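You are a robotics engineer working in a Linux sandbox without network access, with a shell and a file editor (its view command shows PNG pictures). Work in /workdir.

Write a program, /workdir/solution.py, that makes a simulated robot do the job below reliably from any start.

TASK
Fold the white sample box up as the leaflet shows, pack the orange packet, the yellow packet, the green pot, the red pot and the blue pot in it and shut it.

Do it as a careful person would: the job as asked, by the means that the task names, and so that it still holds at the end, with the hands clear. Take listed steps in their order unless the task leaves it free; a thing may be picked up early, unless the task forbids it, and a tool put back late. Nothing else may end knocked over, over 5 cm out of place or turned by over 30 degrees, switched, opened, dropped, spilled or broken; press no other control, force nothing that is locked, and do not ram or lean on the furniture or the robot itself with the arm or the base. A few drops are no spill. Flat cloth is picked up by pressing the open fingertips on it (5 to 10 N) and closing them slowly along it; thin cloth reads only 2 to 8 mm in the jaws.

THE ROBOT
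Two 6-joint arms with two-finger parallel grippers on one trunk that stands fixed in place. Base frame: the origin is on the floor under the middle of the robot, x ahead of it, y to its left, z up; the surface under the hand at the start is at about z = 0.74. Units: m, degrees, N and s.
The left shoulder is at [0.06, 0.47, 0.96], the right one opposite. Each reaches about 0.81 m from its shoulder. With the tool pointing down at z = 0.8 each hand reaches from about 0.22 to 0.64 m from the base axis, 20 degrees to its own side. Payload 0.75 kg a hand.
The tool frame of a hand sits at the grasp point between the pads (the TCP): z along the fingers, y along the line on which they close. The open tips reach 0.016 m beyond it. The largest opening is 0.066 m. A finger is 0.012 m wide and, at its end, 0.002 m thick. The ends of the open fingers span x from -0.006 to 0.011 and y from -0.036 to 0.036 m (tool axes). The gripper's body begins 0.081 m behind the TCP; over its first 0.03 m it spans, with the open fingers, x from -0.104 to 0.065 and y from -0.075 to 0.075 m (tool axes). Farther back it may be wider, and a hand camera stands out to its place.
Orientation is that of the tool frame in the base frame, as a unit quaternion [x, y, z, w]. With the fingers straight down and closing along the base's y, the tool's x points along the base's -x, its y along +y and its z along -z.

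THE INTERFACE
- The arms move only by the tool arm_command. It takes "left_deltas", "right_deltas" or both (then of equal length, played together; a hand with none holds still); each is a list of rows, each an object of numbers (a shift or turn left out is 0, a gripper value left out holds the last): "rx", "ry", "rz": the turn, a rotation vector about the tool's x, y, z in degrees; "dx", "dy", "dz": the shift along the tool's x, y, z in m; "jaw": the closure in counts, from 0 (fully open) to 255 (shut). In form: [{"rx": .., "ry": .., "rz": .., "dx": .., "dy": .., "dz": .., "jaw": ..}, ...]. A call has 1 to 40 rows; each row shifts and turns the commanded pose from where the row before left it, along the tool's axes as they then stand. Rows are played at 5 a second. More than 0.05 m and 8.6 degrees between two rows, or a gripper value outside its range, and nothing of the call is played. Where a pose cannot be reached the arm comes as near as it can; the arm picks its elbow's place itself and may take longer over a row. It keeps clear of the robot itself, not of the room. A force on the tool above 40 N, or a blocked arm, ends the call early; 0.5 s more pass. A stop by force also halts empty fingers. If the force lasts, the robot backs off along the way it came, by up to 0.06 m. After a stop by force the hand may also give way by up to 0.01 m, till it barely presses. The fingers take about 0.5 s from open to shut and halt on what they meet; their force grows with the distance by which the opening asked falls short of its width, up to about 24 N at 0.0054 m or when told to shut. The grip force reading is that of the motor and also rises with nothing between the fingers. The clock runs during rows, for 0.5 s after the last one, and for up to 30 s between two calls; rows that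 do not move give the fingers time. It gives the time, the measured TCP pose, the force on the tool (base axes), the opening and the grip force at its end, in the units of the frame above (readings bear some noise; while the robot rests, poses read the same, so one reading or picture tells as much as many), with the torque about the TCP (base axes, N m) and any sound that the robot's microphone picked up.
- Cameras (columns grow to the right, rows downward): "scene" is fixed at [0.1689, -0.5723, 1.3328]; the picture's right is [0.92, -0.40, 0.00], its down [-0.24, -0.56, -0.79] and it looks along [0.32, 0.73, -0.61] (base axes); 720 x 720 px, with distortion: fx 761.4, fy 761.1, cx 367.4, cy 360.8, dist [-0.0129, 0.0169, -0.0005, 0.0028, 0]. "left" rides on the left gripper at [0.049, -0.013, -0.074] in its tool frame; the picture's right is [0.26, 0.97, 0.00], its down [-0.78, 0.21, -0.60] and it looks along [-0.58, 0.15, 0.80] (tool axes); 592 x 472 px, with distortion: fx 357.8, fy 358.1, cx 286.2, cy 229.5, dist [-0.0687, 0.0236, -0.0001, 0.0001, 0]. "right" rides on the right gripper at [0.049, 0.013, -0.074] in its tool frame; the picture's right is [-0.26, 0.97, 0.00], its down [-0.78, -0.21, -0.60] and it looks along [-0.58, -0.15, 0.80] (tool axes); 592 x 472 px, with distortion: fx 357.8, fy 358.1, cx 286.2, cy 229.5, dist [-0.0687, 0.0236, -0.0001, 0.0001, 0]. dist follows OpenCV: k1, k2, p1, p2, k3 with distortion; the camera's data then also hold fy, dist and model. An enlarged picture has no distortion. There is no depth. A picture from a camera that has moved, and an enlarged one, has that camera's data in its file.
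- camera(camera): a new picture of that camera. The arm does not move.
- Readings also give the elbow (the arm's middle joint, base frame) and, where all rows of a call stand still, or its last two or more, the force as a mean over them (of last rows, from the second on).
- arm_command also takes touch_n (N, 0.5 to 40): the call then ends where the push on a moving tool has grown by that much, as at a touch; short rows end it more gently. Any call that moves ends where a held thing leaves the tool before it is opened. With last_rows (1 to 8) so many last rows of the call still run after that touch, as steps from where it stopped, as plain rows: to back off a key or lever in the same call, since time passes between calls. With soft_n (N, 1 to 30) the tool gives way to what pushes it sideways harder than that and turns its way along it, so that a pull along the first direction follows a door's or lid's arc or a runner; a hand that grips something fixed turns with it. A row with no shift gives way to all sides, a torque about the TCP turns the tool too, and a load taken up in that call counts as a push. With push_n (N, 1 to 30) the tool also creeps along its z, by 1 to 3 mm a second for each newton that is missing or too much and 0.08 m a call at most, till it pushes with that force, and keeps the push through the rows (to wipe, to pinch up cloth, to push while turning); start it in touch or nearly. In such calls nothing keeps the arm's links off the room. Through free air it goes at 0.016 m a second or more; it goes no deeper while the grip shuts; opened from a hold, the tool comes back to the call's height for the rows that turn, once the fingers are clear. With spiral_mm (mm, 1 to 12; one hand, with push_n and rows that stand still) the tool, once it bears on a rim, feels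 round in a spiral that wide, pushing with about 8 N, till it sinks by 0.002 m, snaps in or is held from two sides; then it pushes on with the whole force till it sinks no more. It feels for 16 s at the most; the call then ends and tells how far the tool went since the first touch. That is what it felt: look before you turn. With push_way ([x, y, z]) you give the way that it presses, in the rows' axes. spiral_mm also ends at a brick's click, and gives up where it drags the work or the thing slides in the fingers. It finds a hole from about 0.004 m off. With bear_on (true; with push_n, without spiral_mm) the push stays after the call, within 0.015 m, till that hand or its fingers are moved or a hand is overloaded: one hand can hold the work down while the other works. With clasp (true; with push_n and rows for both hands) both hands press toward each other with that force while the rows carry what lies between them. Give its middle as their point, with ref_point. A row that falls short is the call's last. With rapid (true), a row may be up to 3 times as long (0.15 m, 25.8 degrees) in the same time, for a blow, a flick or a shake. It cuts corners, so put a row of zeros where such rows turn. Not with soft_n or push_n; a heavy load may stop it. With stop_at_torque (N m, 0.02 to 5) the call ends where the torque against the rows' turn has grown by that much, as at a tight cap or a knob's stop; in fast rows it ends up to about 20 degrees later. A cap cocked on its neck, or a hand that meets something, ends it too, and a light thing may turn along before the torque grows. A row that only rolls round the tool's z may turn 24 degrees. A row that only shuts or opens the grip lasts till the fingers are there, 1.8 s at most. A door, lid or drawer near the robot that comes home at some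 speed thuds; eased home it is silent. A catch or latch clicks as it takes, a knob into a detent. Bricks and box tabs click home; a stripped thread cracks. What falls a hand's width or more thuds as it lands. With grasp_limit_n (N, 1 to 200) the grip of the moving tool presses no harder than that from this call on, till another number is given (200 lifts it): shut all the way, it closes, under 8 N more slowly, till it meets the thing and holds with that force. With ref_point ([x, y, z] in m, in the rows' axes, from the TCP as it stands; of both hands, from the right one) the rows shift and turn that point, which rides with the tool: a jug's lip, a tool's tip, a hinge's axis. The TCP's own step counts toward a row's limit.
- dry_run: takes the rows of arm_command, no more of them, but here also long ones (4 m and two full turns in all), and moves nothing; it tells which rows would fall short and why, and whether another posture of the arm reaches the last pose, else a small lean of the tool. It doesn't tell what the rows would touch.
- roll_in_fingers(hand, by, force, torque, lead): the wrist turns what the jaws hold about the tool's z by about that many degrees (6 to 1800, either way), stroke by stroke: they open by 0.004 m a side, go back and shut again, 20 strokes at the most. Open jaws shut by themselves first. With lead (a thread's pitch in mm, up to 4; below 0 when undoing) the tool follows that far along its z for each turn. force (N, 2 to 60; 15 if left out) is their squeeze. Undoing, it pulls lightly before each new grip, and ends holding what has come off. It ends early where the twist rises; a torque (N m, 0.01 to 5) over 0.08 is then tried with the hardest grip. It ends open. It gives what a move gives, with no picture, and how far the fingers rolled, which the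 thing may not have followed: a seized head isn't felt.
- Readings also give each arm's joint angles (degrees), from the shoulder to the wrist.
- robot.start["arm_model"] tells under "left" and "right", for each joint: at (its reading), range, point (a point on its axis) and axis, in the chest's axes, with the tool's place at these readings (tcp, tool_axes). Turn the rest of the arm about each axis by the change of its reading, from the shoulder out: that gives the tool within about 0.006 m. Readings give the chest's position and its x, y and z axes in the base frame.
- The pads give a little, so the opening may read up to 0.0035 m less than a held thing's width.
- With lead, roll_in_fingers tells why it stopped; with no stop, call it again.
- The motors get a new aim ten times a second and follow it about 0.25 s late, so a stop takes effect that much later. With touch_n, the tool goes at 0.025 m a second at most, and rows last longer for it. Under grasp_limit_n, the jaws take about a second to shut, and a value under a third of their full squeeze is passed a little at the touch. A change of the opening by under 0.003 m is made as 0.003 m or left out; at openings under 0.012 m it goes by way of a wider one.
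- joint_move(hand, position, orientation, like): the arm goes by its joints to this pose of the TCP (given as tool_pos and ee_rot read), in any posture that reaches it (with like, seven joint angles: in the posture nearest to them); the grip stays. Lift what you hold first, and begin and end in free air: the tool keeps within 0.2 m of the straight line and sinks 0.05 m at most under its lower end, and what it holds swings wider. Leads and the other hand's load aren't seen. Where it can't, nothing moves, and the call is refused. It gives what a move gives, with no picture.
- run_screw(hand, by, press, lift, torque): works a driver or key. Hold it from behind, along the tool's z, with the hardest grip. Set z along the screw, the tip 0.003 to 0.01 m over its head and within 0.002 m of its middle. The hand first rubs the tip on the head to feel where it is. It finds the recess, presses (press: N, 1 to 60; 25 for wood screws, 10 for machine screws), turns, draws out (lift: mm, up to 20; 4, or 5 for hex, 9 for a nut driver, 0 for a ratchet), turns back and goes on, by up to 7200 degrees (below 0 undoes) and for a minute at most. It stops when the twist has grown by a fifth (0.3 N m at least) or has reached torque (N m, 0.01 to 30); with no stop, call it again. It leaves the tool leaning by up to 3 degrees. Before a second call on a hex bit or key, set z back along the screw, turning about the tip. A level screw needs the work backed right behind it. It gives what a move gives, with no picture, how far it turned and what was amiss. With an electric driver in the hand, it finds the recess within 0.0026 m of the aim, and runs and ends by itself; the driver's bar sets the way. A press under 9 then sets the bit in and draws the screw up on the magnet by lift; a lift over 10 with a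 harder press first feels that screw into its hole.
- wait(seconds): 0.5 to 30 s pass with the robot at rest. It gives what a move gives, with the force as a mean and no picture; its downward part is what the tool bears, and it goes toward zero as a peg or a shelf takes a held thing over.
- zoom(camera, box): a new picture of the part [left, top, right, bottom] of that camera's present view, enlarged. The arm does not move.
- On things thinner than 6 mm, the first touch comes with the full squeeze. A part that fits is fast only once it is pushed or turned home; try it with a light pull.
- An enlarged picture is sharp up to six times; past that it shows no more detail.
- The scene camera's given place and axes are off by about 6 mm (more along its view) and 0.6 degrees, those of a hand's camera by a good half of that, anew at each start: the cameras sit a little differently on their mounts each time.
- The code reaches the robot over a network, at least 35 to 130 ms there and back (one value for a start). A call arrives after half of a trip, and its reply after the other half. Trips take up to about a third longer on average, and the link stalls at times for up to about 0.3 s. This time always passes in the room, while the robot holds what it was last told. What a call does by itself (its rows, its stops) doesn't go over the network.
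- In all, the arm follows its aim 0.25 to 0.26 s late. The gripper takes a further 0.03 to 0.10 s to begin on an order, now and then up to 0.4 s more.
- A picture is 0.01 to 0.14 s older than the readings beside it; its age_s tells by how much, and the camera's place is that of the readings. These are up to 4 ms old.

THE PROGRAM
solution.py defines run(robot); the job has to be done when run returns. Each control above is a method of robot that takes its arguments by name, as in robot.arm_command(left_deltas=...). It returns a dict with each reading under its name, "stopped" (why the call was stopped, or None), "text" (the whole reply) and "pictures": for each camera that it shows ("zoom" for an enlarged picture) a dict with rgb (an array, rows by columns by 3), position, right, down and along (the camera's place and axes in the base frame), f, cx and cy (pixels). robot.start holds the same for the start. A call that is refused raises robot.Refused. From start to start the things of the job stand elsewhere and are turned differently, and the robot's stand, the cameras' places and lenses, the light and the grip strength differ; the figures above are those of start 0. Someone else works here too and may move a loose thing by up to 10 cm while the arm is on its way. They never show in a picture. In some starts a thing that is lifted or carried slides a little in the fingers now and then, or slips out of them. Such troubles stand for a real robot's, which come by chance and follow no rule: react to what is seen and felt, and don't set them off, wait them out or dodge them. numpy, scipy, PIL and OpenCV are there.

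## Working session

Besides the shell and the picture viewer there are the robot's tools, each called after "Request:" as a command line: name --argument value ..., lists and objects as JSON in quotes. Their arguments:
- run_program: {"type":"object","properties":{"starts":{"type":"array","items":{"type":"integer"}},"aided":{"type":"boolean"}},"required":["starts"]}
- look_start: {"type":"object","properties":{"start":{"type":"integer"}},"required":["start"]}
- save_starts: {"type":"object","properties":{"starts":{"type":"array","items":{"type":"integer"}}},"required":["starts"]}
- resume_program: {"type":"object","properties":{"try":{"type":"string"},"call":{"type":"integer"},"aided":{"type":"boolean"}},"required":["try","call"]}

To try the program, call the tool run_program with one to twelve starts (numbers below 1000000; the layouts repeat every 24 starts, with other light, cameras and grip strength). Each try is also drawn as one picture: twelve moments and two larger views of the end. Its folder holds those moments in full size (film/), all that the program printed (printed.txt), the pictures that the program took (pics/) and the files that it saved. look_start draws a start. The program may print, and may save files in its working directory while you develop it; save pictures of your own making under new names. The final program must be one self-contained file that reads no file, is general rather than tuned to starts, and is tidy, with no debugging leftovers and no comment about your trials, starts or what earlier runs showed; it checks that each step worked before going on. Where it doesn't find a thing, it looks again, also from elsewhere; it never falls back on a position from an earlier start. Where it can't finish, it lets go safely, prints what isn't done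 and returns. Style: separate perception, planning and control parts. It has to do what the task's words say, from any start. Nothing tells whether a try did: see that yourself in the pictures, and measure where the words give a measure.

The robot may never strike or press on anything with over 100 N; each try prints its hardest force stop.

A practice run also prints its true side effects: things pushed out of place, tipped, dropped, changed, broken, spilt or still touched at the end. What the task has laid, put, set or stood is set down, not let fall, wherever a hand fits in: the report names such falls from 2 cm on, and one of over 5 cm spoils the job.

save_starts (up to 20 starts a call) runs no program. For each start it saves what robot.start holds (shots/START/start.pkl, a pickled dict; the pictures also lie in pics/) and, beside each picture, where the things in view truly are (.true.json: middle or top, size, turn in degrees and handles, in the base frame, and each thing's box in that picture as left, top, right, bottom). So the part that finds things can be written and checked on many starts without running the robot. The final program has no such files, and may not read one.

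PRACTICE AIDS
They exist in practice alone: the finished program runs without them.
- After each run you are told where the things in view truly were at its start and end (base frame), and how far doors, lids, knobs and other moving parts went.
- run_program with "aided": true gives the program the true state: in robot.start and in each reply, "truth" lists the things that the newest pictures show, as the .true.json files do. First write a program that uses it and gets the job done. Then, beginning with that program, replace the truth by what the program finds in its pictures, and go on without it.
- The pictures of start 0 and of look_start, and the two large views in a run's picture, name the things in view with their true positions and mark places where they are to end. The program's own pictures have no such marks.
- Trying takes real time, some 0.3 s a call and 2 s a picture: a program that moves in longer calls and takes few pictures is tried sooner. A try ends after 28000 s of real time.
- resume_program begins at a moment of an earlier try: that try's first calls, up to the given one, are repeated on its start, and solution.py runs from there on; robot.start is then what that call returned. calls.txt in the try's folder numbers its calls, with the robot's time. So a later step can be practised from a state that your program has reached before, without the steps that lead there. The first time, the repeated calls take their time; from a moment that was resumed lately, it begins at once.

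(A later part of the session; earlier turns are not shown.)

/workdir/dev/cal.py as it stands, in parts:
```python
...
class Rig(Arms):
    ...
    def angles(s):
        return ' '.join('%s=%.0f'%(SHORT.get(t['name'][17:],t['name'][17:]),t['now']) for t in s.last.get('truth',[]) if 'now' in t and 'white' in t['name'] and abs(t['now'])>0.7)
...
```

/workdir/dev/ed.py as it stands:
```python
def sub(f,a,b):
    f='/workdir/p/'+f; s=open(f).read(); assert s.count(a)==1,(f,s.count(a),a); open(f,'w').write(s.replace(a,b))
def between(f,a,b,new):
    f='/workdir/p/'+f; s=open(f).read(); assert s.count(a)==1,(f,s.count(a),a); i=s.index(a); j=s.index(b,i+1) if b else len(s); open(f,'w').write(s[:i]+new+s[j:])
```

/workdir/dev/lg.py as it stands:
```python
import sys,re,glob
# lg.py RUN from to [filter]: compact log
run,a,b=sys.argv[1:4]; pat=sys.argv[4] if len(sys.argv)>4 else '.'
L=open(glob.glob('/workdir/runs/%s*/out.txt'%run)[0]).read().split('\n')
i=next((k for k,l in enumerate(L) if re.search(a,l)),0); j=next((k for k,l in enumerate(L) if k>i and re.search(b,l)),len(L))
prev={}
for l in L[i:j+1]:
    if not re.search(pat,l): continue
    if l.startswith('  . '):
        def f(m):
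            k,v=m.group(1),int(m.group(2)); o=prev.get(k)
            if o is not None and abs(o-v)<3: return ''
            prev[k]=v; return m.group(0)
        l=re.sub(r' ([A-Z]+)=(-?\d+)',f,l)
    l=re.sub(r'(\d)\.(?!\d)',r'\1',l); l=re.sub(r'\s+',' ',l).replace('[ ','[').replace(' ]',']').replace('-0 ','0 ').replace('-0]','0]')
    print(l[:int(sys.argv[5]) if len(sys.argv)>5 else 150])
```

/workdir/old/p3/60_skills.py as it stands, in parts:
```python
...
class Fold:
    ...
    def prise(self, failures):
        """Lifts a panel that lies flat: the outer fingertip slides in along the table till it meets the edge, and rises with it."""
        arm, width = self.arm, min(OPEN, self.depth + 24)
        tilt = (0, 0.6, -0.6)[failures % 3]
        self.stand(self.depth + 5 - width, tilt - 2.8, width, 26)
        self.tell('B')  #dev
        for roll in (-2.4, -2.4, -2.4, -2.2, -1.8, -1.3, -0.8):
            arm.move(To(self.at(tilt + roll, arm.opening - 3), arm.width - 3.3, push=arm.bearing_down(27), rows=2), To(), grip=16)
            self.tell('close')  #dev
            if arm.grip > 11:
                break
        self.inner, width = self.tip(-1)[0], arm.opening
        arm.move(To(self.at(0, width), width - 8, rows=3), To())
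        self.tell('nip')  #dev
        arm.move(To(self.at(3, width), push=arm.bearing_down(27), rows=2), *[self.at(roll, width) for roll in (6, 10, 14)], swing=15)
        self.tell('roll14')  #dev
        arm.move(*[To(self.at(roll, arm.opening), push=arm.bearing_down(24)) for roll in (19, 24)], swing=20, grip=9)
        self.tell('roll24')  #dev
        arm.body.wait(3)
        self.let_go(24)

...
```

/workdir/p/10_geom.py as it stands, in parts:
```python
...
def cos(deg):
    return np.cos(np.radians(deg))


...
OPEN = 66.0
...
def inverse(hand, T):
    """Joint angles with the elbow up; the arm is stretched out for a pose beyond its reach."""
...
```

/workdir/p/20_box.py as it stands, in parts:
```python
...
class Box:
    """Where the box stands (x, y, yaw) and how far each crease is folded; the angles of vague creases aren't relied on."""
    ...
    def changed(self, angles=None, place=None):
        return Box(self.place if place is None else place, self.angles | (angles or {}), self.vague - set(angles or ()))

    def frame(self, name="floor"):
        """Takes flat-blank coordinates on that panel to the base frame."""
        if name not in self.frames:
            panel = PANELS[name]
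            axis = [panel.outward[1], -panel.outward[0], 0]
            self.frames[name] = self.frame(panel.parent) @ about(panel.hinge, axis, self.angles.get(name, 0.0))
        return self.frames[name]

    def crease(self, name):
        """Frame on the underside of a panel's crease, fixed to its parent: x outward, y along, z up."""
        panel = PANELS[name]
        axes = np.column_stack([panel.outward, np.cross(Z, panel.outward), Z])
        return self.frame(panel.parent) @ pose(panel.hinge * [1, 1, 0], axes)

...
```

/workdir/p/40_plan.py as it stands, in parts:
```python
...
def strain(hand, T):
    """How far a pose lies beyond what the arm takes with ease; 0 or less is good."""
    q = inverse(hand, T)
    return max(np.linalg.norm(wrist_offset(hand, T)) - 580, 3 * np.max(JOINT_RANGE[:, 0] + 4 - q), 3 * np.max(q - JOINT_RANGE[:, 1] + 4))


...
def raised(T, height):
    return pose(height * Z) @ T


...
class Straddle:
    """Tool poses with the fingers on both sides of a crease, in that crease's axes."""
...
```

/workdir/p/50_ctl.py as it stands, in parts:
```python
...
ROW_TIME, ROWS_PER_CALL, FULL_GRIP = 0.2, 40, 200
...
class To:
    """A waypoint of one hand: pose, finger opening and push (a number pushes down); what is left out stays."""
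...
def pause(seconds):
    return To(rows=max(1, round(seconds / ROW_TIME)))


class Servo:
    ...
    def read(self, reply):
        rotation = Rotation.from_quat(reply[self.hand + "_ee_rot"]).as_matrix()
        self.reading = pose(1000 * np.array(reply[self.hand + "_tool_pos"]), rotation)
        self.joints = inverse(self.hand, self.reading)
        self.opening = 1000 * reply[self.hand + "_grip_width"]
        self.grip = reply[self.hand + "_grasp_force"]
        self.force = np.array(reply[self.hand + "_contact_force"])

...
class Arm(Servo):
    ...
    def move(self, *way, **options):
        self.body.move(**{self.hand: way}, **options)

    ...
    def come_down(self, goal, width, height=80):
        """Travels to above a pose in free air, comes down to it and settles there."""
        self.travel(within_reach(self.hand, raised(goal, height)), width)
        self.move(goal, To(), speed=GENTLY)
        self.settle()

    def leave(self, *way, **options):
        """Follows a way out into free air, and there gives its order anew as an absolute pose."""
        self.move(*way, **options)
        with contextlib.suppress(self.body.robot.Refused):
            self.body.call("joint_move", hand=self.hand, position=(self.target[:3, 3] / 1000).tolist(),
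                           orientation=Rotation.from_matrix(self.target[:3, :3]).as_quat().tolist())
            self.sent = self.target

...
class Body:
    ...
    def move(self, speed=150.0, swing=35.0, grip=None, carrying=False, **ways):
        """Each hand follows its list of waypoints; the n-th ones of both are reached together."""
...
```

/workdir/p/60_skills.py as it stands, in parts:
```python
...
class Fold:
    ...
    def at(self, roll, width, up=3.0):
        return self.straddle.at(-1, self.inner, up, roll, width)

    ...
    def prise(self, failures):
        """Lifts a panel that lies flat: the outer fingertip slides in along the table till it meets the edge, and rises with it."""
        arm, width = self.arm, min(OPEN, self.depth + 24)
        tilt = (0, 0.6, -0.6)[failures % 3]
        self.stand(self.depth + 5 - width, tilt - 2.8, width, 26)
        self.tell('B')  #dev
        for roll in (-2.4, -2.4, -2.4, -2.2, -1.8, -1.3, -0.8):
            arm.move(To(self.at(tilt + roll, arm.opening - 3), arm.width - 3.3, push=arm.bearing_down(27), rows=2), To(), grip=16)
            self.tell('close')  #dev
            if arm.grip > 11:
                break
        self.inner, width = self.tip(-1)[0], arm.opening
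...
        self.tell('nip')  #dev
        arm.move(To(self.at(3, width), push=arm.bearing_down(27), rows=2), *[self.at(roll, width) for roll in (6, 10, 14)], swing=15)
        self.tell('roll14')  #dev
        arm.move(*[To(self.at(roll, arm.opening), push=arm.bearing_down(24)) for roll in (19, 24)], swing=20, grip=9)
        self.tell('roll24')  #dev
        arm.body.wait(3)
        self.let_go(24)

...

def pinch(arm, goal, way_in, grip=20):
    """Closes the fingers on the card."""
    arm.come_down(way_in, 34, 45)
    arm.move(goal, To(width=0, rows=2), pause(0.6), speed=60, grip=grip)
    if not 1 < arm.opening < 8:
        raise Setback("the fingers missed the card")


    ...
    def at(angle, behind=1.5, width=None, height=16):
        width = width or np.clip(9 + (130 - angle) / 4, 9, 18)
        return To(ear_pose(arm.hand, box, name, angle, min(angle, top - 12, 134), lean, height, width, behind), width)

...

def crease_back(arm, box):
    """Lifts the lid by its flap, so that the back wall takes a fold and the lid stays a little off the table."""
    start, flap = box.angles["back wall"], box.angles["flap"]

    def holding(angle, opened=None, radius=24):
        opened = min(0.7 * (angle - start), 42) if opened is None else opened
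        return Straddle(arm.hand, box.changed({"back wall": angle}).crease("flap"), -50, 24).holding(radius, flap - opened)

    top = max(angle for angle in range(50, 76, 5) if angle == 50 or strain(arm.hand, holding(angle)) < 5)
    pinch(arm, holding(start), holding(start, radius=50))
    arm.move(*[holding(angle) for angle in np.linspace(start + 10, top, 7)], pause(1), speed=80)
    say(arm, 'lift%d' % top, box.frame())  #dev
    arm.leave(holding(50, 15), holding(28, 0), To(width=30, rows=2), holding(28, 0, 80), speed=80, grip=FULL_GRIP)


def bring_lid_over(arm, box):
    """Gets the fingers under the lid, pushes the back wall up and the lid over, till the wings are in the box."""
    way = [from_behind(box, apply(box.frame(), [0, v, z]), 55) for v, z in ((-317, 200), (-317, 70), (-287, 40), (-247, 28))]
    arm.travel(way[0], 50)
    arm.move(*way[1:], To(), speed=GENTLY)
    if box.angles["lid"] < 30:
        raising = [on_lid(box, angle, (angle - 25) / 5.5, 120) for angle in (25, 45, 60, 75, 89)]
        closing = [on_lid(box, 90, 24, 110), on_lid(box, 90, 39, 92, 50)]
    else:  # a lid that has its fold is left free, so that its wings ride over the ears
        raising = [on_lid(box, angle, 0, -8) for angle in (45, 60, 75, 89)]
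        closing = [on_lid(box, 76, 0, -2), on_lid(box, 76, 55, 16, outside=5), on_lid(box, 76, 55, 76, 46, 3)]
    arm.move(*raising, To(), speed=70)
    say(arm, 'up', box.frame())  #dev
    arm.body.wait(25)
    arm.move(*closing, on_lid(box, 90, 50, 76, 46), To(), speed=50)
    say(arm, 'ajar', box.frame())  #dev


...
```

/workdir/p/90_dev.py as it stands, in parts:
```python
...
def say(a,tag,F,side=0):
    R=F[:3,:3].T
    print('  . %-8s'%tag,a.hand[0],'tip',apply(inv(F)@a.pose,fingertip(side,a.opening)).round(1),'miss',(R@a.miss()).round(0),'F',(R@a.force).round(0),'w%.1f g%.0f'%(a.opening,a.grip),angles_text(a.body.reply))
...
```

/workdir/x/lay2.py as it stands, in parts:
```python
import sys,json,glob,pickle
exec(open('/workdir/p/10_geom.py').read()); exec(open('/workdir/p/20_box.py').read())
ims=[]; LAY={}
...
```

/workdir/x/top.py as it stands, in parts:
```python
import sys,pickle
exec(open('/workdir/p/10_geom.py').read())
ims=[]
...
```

Request:
resume_program --try "082_start10" --call 519 --aided true

```text
start 10: the program ran to its end; ended at 1188 s after 60 calls; force stops 0; side effects: none; picture: runs/084_start10/film.png
truly, at the start (base frame, m): white sample box middle [0.394, 0.107, 0.741], turned 160.0 degrees; orange packet middle [0.543, -0.191, 0.75], turned 83.0 degrees; white sample box inside top [0.393, 0.105, 0.743], turned 160.0 degrees; yellow packet middle [0.581, -0.095, 0.75], turned -11.0 degrees; green pot middle [0.6, 0.24, 0.75], turned -82.0 degrees; red pot middle [0.6, 0.158, 0.75], turned -102.0 degrees; blue pot middle [0.586, 0.058, 0.75], turned -102.0 degrees; white sample box front wall middle [0.43, 0.207, 0.741], turned to -0.0 degrees (shut 90.0, open 0.0); white sample box wall top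 middle [0.439, 0.232, 0.741], turned to -0.0 degrees (shut 90.0, open 0.0); white sample box inner wall middle [0.448, 0.258, 0.741], turned to -0.0 degrees (shut 90.0, open 0.0); white sample box right front ear middle [0.312, 0.251, 0.741], turned to -0.0 degrees (shut 90.0, open 0.0); white sample box left front ear middle [0.548, 0.166, 0.741], turned to -0.0 degrees (shut 90.0, open 0.0); white sample box right side middle [0.276, 0.15, 0.741], turned to 0.0 degrees (shut 90.0, open 0.0); white sample box left side middle [0.512, 0.064, 0.741], turned to 0.0 degrees (shut 90.0, open 0.0); white sample box back wall middle [0.358, 0.008, 0.741], turned to -0.0 degrees (shut 90.0, open 0.0); white sample box right back ear middle [0.24, 0.051, 0.741], turned to 0.0 degrees (shut 90.0, open 0.0)
truly, at the end (base frame, m): white sample box middle [0.379, 0.086, 0.742], turned 179.0 degrees; orange packet middle [0.558, -0.186, 0.75], turned 85.0 degrees; white sample box inside top [0.379, 0.085, 0.743], turned 179.0 degrees; yellow packet middle [0.581, -0.095, 0.75], turned -11.0 degrees; green pot middle [0.6, 0.24, 0.75], turned -82.0 degrees; red pot middle [0.6, 0.158, 0.75], turned -102.0 degrees; blue pot middle [0.586, 0.058, 0.75], turned -102.0 degrees; white sample box wall top middle [0.38, 0.165, 0.79], turned to 81.1 degrees (shut 90.0, open 0.0); white sample box inner wall middle [0.38, 0.161, 0.767], turned to 97.9 degrees (shut 90.0, open 0.0); white sample box front wall middle [0.38, 0.168, 0.766], turned to 89.5 degrees (shut 90.0, open 0.0); white sample box left front ear middle [0.453, 0.164, 0.766], turned to 89.6 degrees (shut 90.0, open 0.0); white sample box right front ear middle [0.307, 0.166, 0.766], turned to 89.6 degrees (shut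 90.0, open 0.0); white sample box left side middle [0.481, 0.085, 0.766], turned to 88.7 degrees (shut 90.0, open 0.0); white sample box right side middle [0.277, 0.087, 0.766], turned to 88.8 degrees (shut 90.0, open 0.0); white sample box left back ear middle [0.453, 0.006, 0.766], turned to 86.6 degrees (shut 90.0, open 0.0); white sample box right back ear middle [0.303, 0.008, 0.766], turned to 87.1 degrees (shut 90.0, open 0.0)
truly, parts that move: white sample box front wall turns from 90 (shut) to 0 (open) degrees: -0 at the start, -0 to 89.5 on the way, 89.5 at the end; white sample box wall top turns from 90 (shut) to 0 (open) degrees: -0 at the start, -0 to 81.1 on the way, 81.1 at the end; white sample box inner wall turns from 90 (shut) to 0 (open) degrees: -0 at the start, -0 to 98 on the way, 97.9 at the end; white sample box right front ear turns from 90 (shut) to 0 (open) degrees: -0 at the start, -0 to 89.6 on the way, 89.6 at the end; white sample box left front ear turns from 90 (shut) to 0 (open) degrees: -0 at the start, -0 to 89.6 on the way, 89.6 at the end; white sample box right side turns from 90 (shut) to 0 (open) degrees: 0 at the start, 0 to 88.8 on the way, 88.8 at the end; white sample box left side turns from 90 (shut) to 0 (open) degrees: 0 at the start, 0 to 88.8 on the way, 88.7 at the end; white sample box back wall turns from 90 (shut) to 0 (open) degrees: -0 at the start, -0 to -0 on the way, 0 at the end
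```

```bash
cd /workdir; python3 dev/lg.py 084_start10 'resume' 'zzz' . 130 | sed 's/tab\[[^]]*\]//'
```

```text
resume /workdir/runs/083_start10/m519lock_front.pkl 0.4
LOOK 001 r m519 356 0.80 [381 89 -1] err [-0.3 0.8 0.2] WT=89(81) IW=90(98)
VARIANT fine
 . close o-0.1 r tip [-18.6 2 2] miss [-2 -2 1] F [1 1 35] w57.1 g16 WT=81 IW=98 FW=90 EFF=90 ENF=90 ENB=87 @379,87,2
 . nip o1.7 r tip [-18.5 2.1 2] miss [0 -3 1] F [-1 -1 33] w57.1 g15 WN=4 WT=81 @379,87,2,-1
 . r4 o5.5 r tip [-18.4 1.7 2.2] miss [0 -2 1] F [0 -1 28] w56.8 g15 WN=9 @379,87,2,-1
 . r5 o6.4 r tip [-18.3 1.7 2.2] miss [0 -2 1] F [-1 -2 29] w56.5 g14 WN=10 @379,87,2,-1
 . r6 o7.3 r tip [-18.2 1.7 2.2] miss [0 -2 1] F [-1 -1 29] w56.5 g14 WN=12 @379,87,2,-1
 . r7 o8.1 r tip [-18.2 1.7 2.3] miss [0 -2 1] F [0 0 29] w56.5 g14 WN=12 @379,87,2,-1
 . r8 o8.6 r tip [-17.5 1.9 2.4] miss [2 -2 1] F [-2 -2 29] w49.3 g0 WT=81 @378,86,2,-1
LOOK 002 r m540 352 0.91 [380 89 -1] err [-0.5 0.8 0] WT=89(81) IW=90(98) *WN=1(-)
VARIANT slow
 . close o-0.3 r tip [-18.8 1.1 1.9] miss [-2 -2 1] F [-1 -1 29] w56.8 g16 WT=81 @379,87,2,-1
 . nip o1.8 r tip [-18.8 0.9 2.2] miss [0 -1 1] F [-2 -1 27] w56.8 g16 WN=4 @379,87,2,-1
 . r14 o13.6 r tip [-17.8 0.9 2.6] miss [2 -1 2] F [-1 -1 24] w49.0 g0 WT=81 @378,87,2,-1
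LOOK 003 r m557 355 0.80 [380 89 -1] err [-0.5 0.9 0] WT=89(81) IW=90(98) *WN=0(-)
VARIANT inward
 . close o0.0 r tip [-17.6 2.4 2] miss [-3 -3 1] F [1 -1 27] w55.7 g16 WT=81 @379,87,2,-1
 . nip o1.9 r tip [-17.4 2.4 2.1] miss [0 -3 1] F [0 -1 28] w55.7 g16 WN=4 @379,87,2,-1
 . in o1.9 r tip [-17.5 2.1 2.2] miss [0 -3 1] F [11 0 27] w55.7 g15 WN=3 @379,87,2,-1
 . r14 o14.6 r tip [-17.5 1.8 2.6] miss [0 -2 1] F [12 2 28] w54.5 g15 WN=22 @379,87,2,-1
LOOK 004 r m577 356 0.92 [380 88 -1] err [-0.7 1.2 0.1] WT=89(81) IW=90(98) *WN=6(-)
```

```bash
cd /workdir; python3 - <<'E'
exec(open('/workdir/dev/ed.py').read())
sub('60_skills.py',"""        arm.move(To(self.at(0, width), width - 8, rows=3), To())
""","""        inward = -8 * self.straddle.crease[:3, 0]  # presses the outer finger on the edge, and eases the inner one's hold
        arm.move(To(self.at(0, width), width - 8, push=arm.push + inward, rows=3), To())
""")
E
cat > /tmp/t.py <<'E'
exec(''.join(open('/workdir/p/'+f).read() for f in ('10_geom.py','20_box.py','25_items.py','40_plan.py')))
np.set_printoptions(suppress=True,precision=0,linewidth=200)
for y in (15,88):
  for flap in (70,84):
    box=Box((350,y,0),{'flap':flap})
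    print('y',y,'flap',flap)
    def holding(angle, opened=None, radius=24):
        opened = min(0.7 * angle, 42) if opened is None else opened
        return Straddle('right', box.changed({"back wall": angle}).crease("flap"), -50, 24).holding(radius, flap - opened)
    for n,T in (('hi',raised(holding(0,radius=50),45)),('in',holding(0,radius=50)),('0',holding(0)),('20',holding(20)),('50',holding(50)),('70',holding(70)),('out',holding(28,0,80))):
        print('  ',n,T[:3,3],inverse('right',T),'%.0f'%strain('right',T))
E
python3 /tmp/t.py; python3 dev/lg.py 082_start1 'DONE pack' 'zzz' . 260 | head -20
```

```text
y 15 flap 70
   hi [ 297. -291.  851.] [ 37.  -8. 152.   4.   5.  37.] -60
   in [ 297. -291.  806.] [  37.    4.  154.  178.    9. -136.] 35
   0 [ 297. -282.  781.] [  39.   12.  153. -177.   15. -140.] 34
   20 [ 297. -266.  851.] [ 46.  -4. 146. -34.  14.  80.] -78
   50 [ 297. -199.  938.] [ 59.  -5. 123. -25.  47.  74.] -146
   70 [ 297. -129.  972.] [ 67.  10.  98. -27.  72.  74.] -138
   out [ 297. -230.  933.] [ 60.  -3. 122. -29.  58.  73.] -150
y 15 flap 84
   hi [ 297. -275.  854.] [ 49.  -4. 143. -36.  24.  81.] -87
   in [ 297. -275.  809.] [ 49.   6. 145. -59.  16. 105.] -80
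   0 [ 297. -272.  784.] [ 49.  12. 145. -80.  14. 127.] -80
   20 [ 297. -255.  853.] [ 54.   1. 137. -37.  33.  84.] -104
   50 [ 297. -189.  937.] [ 63.   4. 113. -29.  62.  75.] -167
   70 [ 297. -119.  970.] [ 70.  20.  86. -30.  86.  70.] -95
   out [ 297. -207.  927.] [ 65.   9. 111. -33.  72.  74.] -138
y 88 flap 70
   hi [ 297. -218.  851.] [ 51.   0. 142. -42.  10.  94.] -90
   in [ 297. -218.  806.] [  51.   10.  143. -117.    8.  171.] 14
   0 [ 297. -209.  781.] [  52.   16.  142. -138.   11. -167.] 3
   20 [ 297. -193.  851.] [ 56.   4. 134. -38.  20.  93.] -113
   50 [ 297. -126.  938.] [ 65.   6. 110. -25.  52.  79.] -176
   70 [297. -56. 972.] [ 70.  23.  79. -26.  79.  74.] -76
   out [ 297. -157.  933.] [ 65.   9. 108. -28.  63.  76.] -165
y 88 flap 84
   hi [ 297. -202.  854.] [ 58.   5. 131. -36.  30.  88.] -122
   in [ 297. -202.  809.] [ 58.  13. 133. -48.  23. 102.] -117
   0 [ 297. -199.  784.] [ 58.  18. 133. -58.  20. 113.] -118
   20 [ 297. -182.  853.] [ 62.  10. 124. -35.  39.  87.] -144
   50 [ 297. -116.  937.] [ 68.  15.  98. -28.  68.  77.] -138
   70 [297. -46. 970.] [ 72.  34.  63. -30.  96.  68.] -34
   out [ 297. -134.  927.] [ 69.  20.  94. -31.  79.  74.] -117
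== DONE pack call 738 t 0 real 1886
LOOK 085 r m739 151 0.88 [349 10 0] err [-0.7 -0.1 0.2] WT=90(81)
 . pin l tip [0.3 74.3 55.2] miss [0 0 -1] F [3 -3 24] w40.6 g1 tab[-7.6 0.5]WT=83 IW=96 FW=89 ENF=90 EFF=90 SN=89 SF=89 ENB=89 EFB=90 @351,13,2,0
 TEXT 754 ["right hand out of reach, approached as far as the arm can: row 4 (row 4: the arm can't take that pose from this posture; short by 0.017 m and 1.0 degrees)"]
SETBACK 754 a pose was out of reach
 TEXT 757 ["right hand out of reach, approached as far as the arm can: row 4 (row 4: the arm can't take that pose from this posture; short by 0.006 m and 1.0 degrees)"]
LOOK 086 r m759 152 0.89 [345 20 0] err [-1.3 -0.3 0.3] *BW=-0(-0) *FL=68(69)
 . pin l tip [0.3 74.7 54.2] miss [0 -1 0] F [3 -3 24] w40.3 g0 WT=91 IW=88 @346,24,2,1
 TEXT 773 ["right hand out of reach, approached as far as the arm can: row 4 (row 4: the arm can't take that pose from this posture; short by 0.016 m and 1.0 degrees)"]
SETBACK 773 a pose was out of reach
 TEXT 776 ["right hand out of reach, approached as far as the arm can: row 4 (row 4: the arm can't take that pose from this posture; short by 0.008 m and 1.0 degrees)"]
LOOK 087 r m778 150 0.89 [341 26 1] err [-1.4 -0.2 0.4] *BW=-0(0) *FL=68(69)
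 . pin l tip [-0.2 74.7 54.5] miss [0 -1 0] F [2 -4 25] w40.3 g0 @342,30,2,1
 TEXT 789 ["right hand out of reach, approached as far as the arm can: row 2 (row 2: the arm can't take that pose from this posture; short by 0.005 m and 1.0 degrees)"]
SETBACK 794 the fingers missed the card
 TEXT 797 ["right hand out of reach, approached as far as the arm can: row 5 (row 5: the arm can't take that pose from this posture; short by 0.008 m and 0.0 degrees)"]
LOOK 088 r m799 160 0.89 [341 27 1] err [-1.1 -0.1 0.2] *BW=-0(0) *FL=66(67)
 . pin l tip [0.7 75 54.2] miss [-1 -1 0] F [3 -5 26] w39.5 g0 @343,30,2,1 tilt1
 TEXT 810 ["right hand out of reach, approached as far as the arm can: row 1 (row 1: the arm can't take that pose from this posture; short by 0.01 m and 1.0 degrees)"]
SETBACK 810 a pose was out of reach
```

```bash
cd /workdir; cat p/30_see.py
```

```text
# =====================================================================================
# Perception
# =====================================================================================

def camera_pose(shot):
    """The pose that a picture gives for its camera: x right, y down, z along the view."""
    u, _, vt = np.linalg.svd(np.column_stack([shot["right"], shot["down"], shot["along"]]))
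    return pose(1000 * np.array(shot["position"]), u @ vt)


def sample(image, pixels):
    flat = np.clip(pixels, -10, 2000).reshape(-1, 2).astype(np.float32)
    rows = np.pad(flat, ((0, -len(flat) % 1000 or 1000), (0, 0))).reshape(-1, 1000, 2)
    return cv2.remap(image, rows, None, cv2.INTER_LINEAR).ravel()[:len(flat)].reshape(pixels.shape[:-1])


def disc(radius):
    return cv2.getStructuringElement(cv2.MORPH_ELLIPSE, (2 * int(radius) + 1,) * 2)


class View:
    """A picture with its camera's pose, balanced so that lit card is white."""

    def __init__(self, shot, where):
        self.shot, self.pose = shot, where
        self.lens = np.array([[shot["f"], 0, shot["cx"]], [0, shot.get("fy", shot["f"]), shot["cy"]], [0, 0, 1.0]])
        self.distortion = np.array(shot.get("dist", np.zeros(5)), float)
        rgb = cv2.GaussianBlur(shot["rgb"].astype(np.float32), (0, 0), 0.7)
        pale = rgb[rgb.min(2) > 0.7 * rgb.max(2)]
        pale = pale if len(pale) else rgb.reshape(-1, 3)
        self.rgb = rgb / np.median(pale[pale.sum(1) >= np.percentile(pale.sum(1), 75)], axis=0)
        low, high = self.rgb.min(2), self.rgb.max(2) + 1e-3
        self.card = (low - 0.55 * high) / 0.45
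        self.white = np.clip((low / high - 0.62) / 0.2, 0, 1)
        robot = cv2.morphologyEx(((high < 0.36) & (low > 0.68 * high) | (high < 0.2)).astype(np.uint8), cv2.MORPH_OPEN, disc(3))
        self.clear = 1 - cv2.dilate(robot, disc(4)).astype(np.float32)

    def project(self, points, where=None):
        local = apply(inv(self.pose if where is None else where), points)
        x, y = (local[..., k] / np.maximum(local[..., 2], 1.0) for k in (0, 1))
        k1, k2, p1, p2, k3 = self.distortion
        r2 = np.minimum(x * x + y * y, 2)
        radial = 1 + r2 * (k1 + r2 * (k2 + r2 * k3))
        x, y = x * radial + 2 * p1 * x * y + p2 * (r2 + 2 * x * x), y * radial + p1 * (r2 + 2 * y * y) + 2 * p2 * x * y
        return np.stack([x, y], -1) * self.lens.diagonal()[:2] + self.lens[:2, 2]

    def ground(self, pixels, height):
        """The points at this height that the pixels show."""
        flat = cv2.undistortPoints(np.array(pixels, float).reshape(-1, 1, 2), self.lens, self.distortion)[:, 0]
        rays = np.c_[flat, np.ones(len(flat))] @ self.pose[:3, :3].T
        return self.pose[:3, 3] + rays * (height - self.pose[2, 3]) / np.minimum(rays[:, 2:], -1e-3)


# ------------------------------------------------------------------------ finding the box

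def make_rims():
    """Rim points of all panels, their normals, their panels' numbers, and which lie on a cut edge."""
    rims = [panel.rim() for panel in PANELS.values()]
    points, normals = np.concatenate(rims).transpose(1, 0, 2)
    cut = np.all([panel.distance(points + normals) > 0 for panel in PANELS.values()], axis=0)
    return points, normals, np.repeat(np.arange(len(rims)), [len(rim) for rim in rims]), cut


RIM_POINTS, RIM_NORMALS, RIM_PANEL, RIM_CUT = make_rims()


class Edges:
    """Points where, seen from the eye, white card should border on the table or on a brown cut."""

    def __init__(self, box, eye):
        sight = np.array([apply(inv(box.frame(name)), eye) for name in PANELS])[RIM_PANEL] - RIM_POINTS - CARD / 2 * Z
        sight /= np.linalg.norm(sight, axis=1, keepdims=True)
        face = np.outer(np.sign(sight[:, 2]), Z)
        cut = RIM_CUT * (sight * RIM_NORMALS).sum(1)
        along = np.cross(Z, RIM_NORMALS)
        sideways = np.cross(sight, along)
        sideways *= np.sign((sideways * (RIM_NORMALS - face * (cut > 0)[:, None])).sum(1, keepdims=True))
        sideways /= np.linalg.norm(sideways, axis=1, keepdims=True) + 1e-9
        near = [RIM_POINTS + CARD / 2 * (Z + np.where(RIM_CUT[:, None], face, sideways)), sideways, along]
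        behind = [RIM_POINTS + CARD / 2 * (Z - face), -sideways, along]
        band = cut > 0.35
        self.local = np.concatenate([near, np.array(behind)[:, band]], axis=1)
        self.panel = np.r_[RIM_PANEL, RIM_PANEL[band]]
        points, sideways, _ = self.on(box)
        own = np.arange(len(PANELS))[:, None] == self.panel
        inside, *outside = (box.depths(eye, points + shift * sideways) for shift in (-1.5, 2, 4.5))
        white = np.isfinite(inside).any(0) & (np.where(own, np.inf, inside).min(0) > 0.995)
        outside = np.where(own, np.inf, outside).min((0, 1))
        on_table = np.isinf(outside) & (np.arange(len(points)) < len(band))
        known = np.array([box.vague.isdisjoint(lineage(name)) for name in PANELS])[self.panel]
        keep = known & white & (on_table | np.r_[band, band[band]] & (outside > 0.995))
        self.local, self.panel, self.on_table = self.local[:, keep], self.panel[keep], on_table[keep]

    def on(self, box):
        """The points, the ways out of the white and the ways along the edges, in the base frame."""
        frames = np.array([box.frame(name) for name in PANELS])[self.panel]
        points, sideways, along = np.einsum("nij,knj->kni", frames[:, :3, :3], self.local)
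        return points + frames[:, :3, 3], sideways, along

    def shown(self, view, box, where=None):
        """The pixels of the points, and the picture's directions across the edges, out of the white."""
        points, sideways, along = self.on(box)
        pixels = view.project(points, where)
        ways = (view.project(points + along, where) - pixels)[:, ::-1] * [1, -1]
        ways *= np.sign(((view.project(points + sideways, where) - pixels) * ways).sum(1, keepdims=True))
        return pixels, ways / (np.linalg.norm(ways, axis=1, keepdims=True) + 1e-9)


def nearest_edges(view, pixels, ways, reach):
    """Where the white really ends, within reach of each pixel: which are found, which could be, and the offsets."""
    steps = np.arange(-reach - 2, reach + 2.01, 0.5)
    lines = pixels[:, None] + steps[:, None] * ways[:, None]
    level = sum(sample(view.card, lines + k * ways[:, None, ::-1] * [1, -1]) for k in (-1.5, 0, 1.5)) / 3
    clear = sample(view.clear, lines) > 0.99
    drop, usable = level[:, :-4] - level[:, 4:], clear[:, :-4] & clear[:, 4:] & (level[:, :-4] > 0.2)
    peak = np.zeros_like(usable)
    peak[:, 1:-1] = (drop[:, 1:-1] >= np.maximum(drop[:, 2:], drop[:, :-2])) & usable[:, 2:] & usable[:, :-2]
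    merit = peak * np.minimum(drop / (np.abs(level[:, :-4]) + 0.15), 0.5) * (1 - 0.5 * np.abs(steps[2:-2]) / (reach + 1))
    k, i = np.clip(merit.argmax(1), 1, merit.shape[1] - 2), np.arange(len(pixels))
    fine = 0.25 * (drop[i, k + 1] - drop[i, k - 1]) / (2 * drop[i, k] - drop[i, k + 1] - drop[i, k - 1] + 1e-6)
    return merit[i, k] > 0.12, clear[:, len(steps) // 2], steps[2:-2][k] + np.clip(fine, -0.5, 0.5)


def best_place(views, box, reach, swing, step):
    """The box shifted by up to reach and turned by up to swing to where its outline suits the views best."""
    shifts = np.arange(-reach, reach + 0.1, step)
    shifts = np.array([(x, y, 0) for x in shifts for y in shifts if np.hypot(x, y) <= reach + step / 2])
    yaws = np.linspace(-swing, swing, 2 * round(2 * swing / step) + 1)
    scores = np.zeros((len(yaws), len(shifts)))
    for view in views:
        edges = Edges(box, view.pose[:3, 3])
        some = np.flatnonzero(edges.on_table)[::3]
        slack = max(2, round(0.7 * step * view.lens[0, 0] / np.linalg.norm(view.pose[:3, 3] - box.frame()[:3, 3])))
        shrunk = cv2.erode(view.white, disc(slack))
        for k, yaw in enumerate(yaws):
            turned = box.changed(place=box.place + [0, 0, yaw])
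            ways = edges.shown(view, turned)[1][some]
            pixels = view.project(edges.on(turned)[0][some] + shifts[:, None])
            inside, outside = pixels - (slack + 1) * ways, pixels + slack * ways
            contrast = np.maximum(sample(view.white, inside) - sample(shrunk, outside), 0)
            scores[k] += ((contrast - 0.45) * sample(view.clear, inside) * sample(view.clear, outside)).sum(1)
    k, n = np.unravel_index((scores - 3 * (shifts**2).sum(1) / reach**2).argmax(), scores.shape)
    return box.changed(place=box.place + shifts[n] + [0, 0, yaws[k]])


def evidence(views, box, reach=2.5):
    """How strongly the edges in the views speak for this state of the box."""
    total = 0.0
    for view in views:
        edges = Edges(box, view.pose[:3, 3])
        pixels, ways = edges.shown(view, box)
        found, visible, offsets = nearest_edges(view, pixels, ways, reach)
        goes_on = np.min([sample(view.white, pixels + (offsets + k)[:, None] * ways) for k in (3, 7)], axis=0) * edges.on_table
        merit = np.where(edges.on_table, 1 - 1.3 * goes_on, 0.6) - 0.5 * (offsets / reach)**2
        total += np.where(found, merit, -np.where(edges.on_table, 1.0, 0.5))[visible].sum()
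    return total


def best_angles(views, box, spans):
    """The box with these creases at the angles, within their spans, that suit the views best; and those left in doubt."""
    chains, doubtful = {}, set()
    for name in spans:
        chains.setdefault(next((c for c in CHAINS if name in c), name), []).append(name)
    for names in chains.values():
        step = 2.5 * len(names)
        options = np.array(list(itertools.product(*(np.arange(spans[name][0], spans[name][1] + 0.1, step) for name in names))))
        scores = np.array([evidence(views, box.changed(dict(zip(names, angles))), step) for angles in options])
        best = options[scores.argmax()]
        apart = np.abs(np.cumsum(options - best, axis=1)).max(1)
        if np.any(scores > scores.max() - np.clip(apart - 8 - step, 0, 10)):
            doubtful.update(names)
        box = box.changed(dict(zip(names, best)))
    return box, doubtful


class Fit:
    """The box and the cameras' poses, moved onto the edges in the views as far as the doubt in each allows."""

    def __init__(self, views, box, place_doubt, camera_doubt, angle_doubts, reaches):
        doubts = np.r_[np.tile(np.repeat(camera_doubt, 3), len(views)), place_doubt, list(angle_doubts.values())]

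        def state(x):
            cameras, place, changes = np.split(x * doubts, [6 * len(views), 6 * len(views) + 3])
            angles = {name: box.angles[name] + change for name, change in zip(angle_doubts, changes)}
            return box.changed(angles, box.place + place), [v.pose @ twist(c) for v, c in zip(views, cameras.reshape(-1, 6))]

        def misses(x):
            moved, poses = state(x)
            projected = np.concatenate([v.project(e.on(moved)[0], where) for v, e, where in zip(views, edges, poses)])
            return ((projected - pixels) * ways).sum(1) - offsets

        x = np.zeros(len(doubts))
        for reach in reaches:
            moved, poses = state(x)
            edges = [Edges(moved, where[:3, 3]) for where in poses]
            shown = [e.shown(v, moved, where) for v, e, where in zip(views, edges, poses)]
            pixels, ways = map(np.concatenate, zip(*shown))
            found, visible, offsets = map(np.concatenate, zip(*(nearest_edges(v, *s, reach) for v, s in zip(views, shown))))
            miss = -offsets
            J = np.column_stack([(misses(x + 1e-3 * e) - miss) / 1e-3 for e in np.eye(len(x))])
            for _ in range(4):
                weights = found / (1 + (miss / max(0.6, reach / 4))**2) / 3
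                information = J.T @ (weights[:, None] * J) + np.eye(len(x))
                step = -np.linalg.solve(information, J.T @ (weights * miss) + x)
                x, miss = x + step, miss + J @ step
        self.box, self.poses = state(x)
        self.covariance = np.linalg.inv(information) * np.outer(doubts, doubts)
        self.spread = dict(zip(angle_doubts, np.sqrt(self.covariance.diagonal()[6 * len(views) + 3:])))
        self.panel, self.visible = np.concatenate([e.panel for e in edges]), visible
        self.good = found & (np.abs(miss) < 1.5)
        self.on_table = np.concatenate([e.on_table for e in edges])
        self.debug = pixels  #dev

    def share(self, among):
        return (self.good & among).sum() / max(1, (self.visible & among).sum())

    def shows_box(self):
        return self.good.sum() >= 60 and self.share(self.on_table) > 0.68

    def shows(self, crease):
        """Whether the angle of that crease rests on enough edges."""
        among = np.isin(self.panel, [k for k, name in enumerate(PANELS) if crease in lineage(name)])
        return (self.good & among).sum() >= 12 and self.share(among) > 0.5 and self.spread[crease] < 3.5


def track(views, box, spans, reach=24, swing=6, step=4):
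    """Follows the box into new views from the hands; spans tells which creases may have changed, and how far.

    Gives the fit and the creases among those that the views leave in doubt.
    """
    box = best_place(views, Box(box.place, box.angles, box.vague | set(spans)), reach, swing, step)
    box = Fit(views, box, (6, 6, 2), (0.7, 0.15), {}, (2 * step, 6, 3)).box
    box, doubtful = best_angles(views, box, spans)
    doubts = {name: 1.5 for name in CREASES if abs(box.angles[name]) > 4 or PANELS[name].parent in spans} | dict.fromkeys(spans, 5)
    fit = Fit(views, box, (4, 4, 1.5), (0.7, 0.15), doubts, (5, 3, 2))
    return fit, doubtful | {name for name in spans if not fit.shows(name)}
```

```bash
cd /workdir; python3 dev/lg.py 082_start2 'DONE pack' 'zzz' . 190 | sed 's/tab\[[^]]*\]//' | grep -v TEXT | tail -42
```

```text
== DONE pack call 775 t 0 real 1944
LOOK 085 r m776 159 0.91 [350 14 0] err [0.5 -0.3 0] WT=90(82)
 . pin l tip [0 74.1 55.4] miss [0 0 -1] F [3 -4 24] w39.9 g0 WT=85 IW=94 FW=89 ENF=90 EFF=90 SN=89 SF=89 ENB=90 EFB=90 @345,15,2,0
 . lift75 r tip [-49.7 -288.1 56.5] miss [0 169 165] F [-2 -3 -3] w2.3 g19 WT=92 IW=88 FL=64 WN=92 LID=5 @345,15,2,0
SETBACK 791 stopped in row 8 (right hand): the force on the tool passed its limit at 66 N (the readings are from after the stop); the commanded pose is now the measured one
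LOOK 086 r m796 194 0.81 [352 14 2] err [-1.1 0.1 0.3] *BW=-0(0) ?FL=39(27)
LOOK 087 r m796 453 0.88 [353 13 2] err [-0.3 0.1 0.1] *BW=-0(0) *FL=28(27)
 . pin l tip [-0.2 73.9 54.6] miss [0 0 0] F [5 -5 26] w39.9 g0 IW=85 @348,14,2,2
 . lift75 r tip [-47.2 -149.6 217.9] miss [-3 4 1] F [0 -4 0] w2.0 g20 WT=95 FL=-14 LID=11 @348,14,2,2
LOOK 088 r m817 138 0.87 [350 13 2] err [-1.6 -0.5 0.4] *BW=24(24) ?FL=32(20)
LOOK 089 r m817 342 0.81 [351 13 1] err [-0.6 -0.2 0.2] *BW=24(24) ?FL=36(20)
LOOK 090 r m817 512 0.85 [351 13 1] err [-0.3 -0.2 0.1] WT=90(95) *BW=24(24) *FL=28(20)
 . pin l tip [-5 74.7 50.5] miss [5 -1 4] F [3 -4 22] w39.9 g0 @347,20,2,2
 . up r tip [1 -66.4 163.6] miss [-1 2 0] F [-2 -3 0] w50.2 g0 LID=8 FL=20 WF=91 @347,20,2,2 tilt1
 . ajar r tip [1.7 -27.8 98.3] miss [-2 0 -2] F [-2 -2 4] w50.2 g0 LID=45 BW=90 @347,20,1,2
 . 65 l tip [1.2 112.8 75.3] miss [-1 0 -1] F [0 1 -2] w39.9 g0 LID=65 @347,21,2,2
 . 65 r tip [0.7 -29.6 72.8] miss [-1 0 1] F [-3 -3 4] w50.2 g0 @347,21,2,2
 . push l tip [2.2 69.9 75.5] miss [-2 2 -1] F [5 5 -4] w39.9 g0 LID=49 FL=95 @354,28,1,3
 . push r tip [9 -30.4 83.3] miss [-9 1 -9] F [-4 -14 21] w50.5 g1 @354,28,1,3
 . 73 l tip [-13.4 62.5 65.7] miss [13 11 -3] F [1 4 -4] w39.9 g0 FL=132 LID=70 BW=84 @353,31,2,3
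 . 73 r tip [8.3 -28.5 73.1] miss [-8 0 -8] F [7 -2 26] w48.8 g0 @353,31,2,3
 . 81 l tip [-12.7 67.6 59.5] miss [12 7 0] F [-2 11 -4] w39.9 g0 FL=129 BW=87 @354,30,1,3
 . 81 r tip [8.9 -25.5 71.2] miss [-9 0 -14] F [-3 -14 32] w50.2 g1 @354,30,1,3
 . home r tip [-2.9 -24.8 52.1] miss [3 -1 -4] F [0 -3 32] w49.8 g0 LID=95 FL=96 @345,26,1,2
 . off r tip [-3.5 -25.8 114.2] miss [3 0 4] F [1 1 -2] w50.2 g0 FL=85 @341,26,1,2
LOOK 095 l m863 205 0.78 [345 25 1] err [0.3 -0.4 0] WT=89(95) IW=90(84) *BW=87(-) *LID=92(95)
LOOK 096 l m863 420 0.87 [345 26 1] err [-0.1 -0.1 0] WT=89(95) IW=90(84) *BW=87(88) *LID=92(95)
== DONE shut call 868 t 1771 real 2300
The box is folded, packed and shut.
```

```bash
cd /workdir; for s in 1 3 5 7 9; do echo "-- $s"; python3 dev/lg.py 082_start$s 'DONE pack' 'zzz' 'LOOK|SETB|lift|ajar|home' 140 | sed 's/tab\[[^]]*\]//' | tail -9; done
```

```text
-- 1
LOOK 085 r m739 151 0.88 [349 10 0] err [-0.7 -0.1 0.2] WT=90(81)
SETBACK 754 a pose was out of reach
LOOK 086 r m759 152 0.89 [345 20 0] err [-1.3 -0.3 0.3] *BW=-0(-0) *FL=68(69)
SETBACK 773 a pose was out of reach
LOOK 087 r m778 150 0.89 [341 26 1] err [-1.4 -0.2 0.4] *BW=-0(0) *FL=68(69)
SETBACK 794 the fingers missed the card
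LOOK 088 r m799 160 0.89 [341 27 1] err [-1.1 -0.1 0.2] *BW=-0(0) *FL=66(67)
SETBACK 810 a pose was out of reach
-- 3
SETBACK 993 a pose was out of reach
LOOK 091 r m998 160 0.86 [345 95 1] err [0.1 -0.3 0.1] *BW=-0(0) *FL=69(70)
SETBACK 1011 a pose was out of reach
LOOK 092 r m1016 167 0.86 [340 100 2] err [-0.4 -0.4 0.1] *BW=-0(-0) *FL=69(70)
SETBACK 1032 a pose was out of reach
LOOK 093 r m1037 160 0.86 [336 106 3] err [0.2 0 0.1] *BW=-1(0) *FL=69(70)
SETBACK 1052 a pose was out of reach
LOOK 094 r m1057 171 0.86 [332 112 4] err [0.3 0.1 0] *BW=-0(0) *FL=70(70)
SETBACK 1076 a pose was out of reach
-- 5
SETBACK 830 the fingers missed the card
LOOK 093 r m835 171 0.83 [346 15 1] err [-0.7 0.1 0.2] *BW=-0(-0) *FL=72(73)
SETBACK 847 the fingers missed the card
LOOK 094 r m852 173 0.85 [344 16 1] err [-0.1 0.3 0.2] *BW=-0(0) *FL=72(73)
SETBACK 867 the fingers missed the card
LOOK 095 r m872 166 0.82 [341 17 2] err [-0.5 0 0.2] *BW=-0(-0) *FL=71(73)
 . lift75 r tip [-52.3 -124.6 196.8] miss [2 -1 25] F [-3 -6 -2] w2.1 g20 WT=91 FW=89 IW=88 FL=20 ENF=90 EFF=90 WN=93 LID=55 SN=89 @346,15,4
LOOK 096 r m894 28 0.08 LOST [388 72 24] err [45 53.7 21.7] ?BW=39(9) LID=1(24) ?FL=58(59)
SETBACK 897 a pose was out of reach
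-- 7
SETBACK 831 the fingers missed the card
LOOK 103 r m836 152 0.77 [343 92 1] err [-0.5 0.1 0.3] *BW=-0(-0) *FL=69(69)
SETBACK 849 the fingers missed the card
LOOK 104 r m854 166 0.74 [340 93 2] err [-0.5 0.1 0.2] *BW=-0(0) *FL=69(69)
SETBACK 867 the fingers missed the card
LOOK 105 r m872 157 0.78 [338 93 2] err [-0.1 0.2 0.1] *BW=-0(0) *FL=69(69)
SETBACK 888 the fingers missed the card
LOOK 106 r m893 148 0.83 [334 95 3] err [-0.5 0.2 0.2] *BW=-0(0) *FL=69(69)
SETBACK 906 the fingers missed the card
-- 9
SETBACK 1140 the box is not clearly seen
LOOK 115 l m1147 208 0.62 LOST [356 114 3] err [0.2 1.9 0.4] FL=66(26)
LOOK 116 l m1147 167 0.54 LOST [358 114 3] err [1.6 2.2 0.3] FL=65(26)
LOOK 117 l m1147 244 0.66 LOST [356 114 3] err [-0.1 2.4 -0.1] FL=66(26)
SETBACK 1153 the box is not clearly seen
LOOK 118 l m1160 216 0.62 LOST [356 114 3] err [0.2 2 0.4] FL=66(26)
LOOK 119 l m1160 168 0.53 LOST [358 114 3] err [1.6 2.4 0.4] LID=57(53) FL=66(26)
LOOK 120 l m1160 250 0.65 LOST [356 114 3] err [-0.2 2.2 -0.1] FL=66(26)
SETBACK 1166 the box is not clearly seen
```

```bash
cd /workdir; python3 - <<'E'
exec(open('/workdir/dev/ed.py').read())
between('60_skills.py','def crease_back(arm, box):','def bring_lid_over','''def crease_back(arm, box):
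    """Lifts the lid by its flap, so that the back wall takes a fold and the lid stays a little off the table."""
    start, resting = box.angles["back wall"], box.angles["flap"]

    def holding(angle, flap=None, radius=24):
        flap = 88 - min(0.7 * (angle - start), 42) if flap is None else flap
        return Straddle(arm.hand, box.changed({"back wall": angle}).crease("flap"), -50, 24).holding(radius, flap)

    top = max(angle for angle in range(50, 76, 5) if angle == 50 or strain(arm.hand, holding(angle)) < 5)
    pinch(arm, holding(start), holding(start, radius=50), 34 + 60 * abs(cos(resting)))
    arm.move(*[holding(angle) for angle in np.linspace(start + 10, top, 7)], pause(1), speed=80)
    say(arm, 'lift%d' % top, box.frame())  #dev
    arm.leave(holding(50, 60), holding(28, resting), To(width=30, rows=2), holding(28, resting, 80), speed=80, grip=FULL_GRIP)


''')
sub('60_skills.py','''def pinch(arm, goal, way_in, grip=20):
    """Closes the fingers on the card."""
    arm.come_down(way_in, 34, 45)
    arm.move(goal, To(width=0, rows=2), pause(0.6), speed=60, grip=grip)''','''def pinch(arm, goal, way_in, width=34):
    """Closes the fingers on the card."""
    arm.come_down(way_in, min(width, OPEN), 45)
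    arm.move(goal, To(width=0, rows=round(width / 17)), pause(0.6), speed=60, grip=20)''')
E
cat dev/ed.py; sed -n '/^def crease_back/,/^def bring_lid_over/p' p/60_skills.py | tail -8; python3 dev/tv.py show 082_start9:115,082_start9:117 0.9
```

```text
def sub(f,a,b):
    f='/workdir/p/'+f; s=open(f).read(); assert s.count(a)==1,(f,s.count(a),a); open(f,'w').write(s.replace(a,b))
def between(f,a,b,new):
    f='/workdir/p/'+f; s=open(f).read(); assert s.count(a)==1,(f,s.count(a),a); i=s.index(a); j=s.index(b,i+1) if b else len(s); open(f,'w').write(s[:i]+new+s[j:])
    top = max(angle for angle in range(50, 76, 5) if angle == 50 or strain(arm.hand, holding(angle)) < 5)
    pinch(arm, holding(start), holding(start, radius=50), 34 + 60 * abs(cos(resting)))
    arm.move(*[holding(angle) for angle in np.linspace(start + 10, top, 7)], pause(1), speed=80)
    say(arm, 'lift%d' % top, box.frame())  #dev
    arm.leave(holding(50, 60), holding(28, resting), To(width=30, rows=2), holding(28, resting, 80), speed=80, grip=FULL_GRIP)


def bring_lid_over(arm, box):
```

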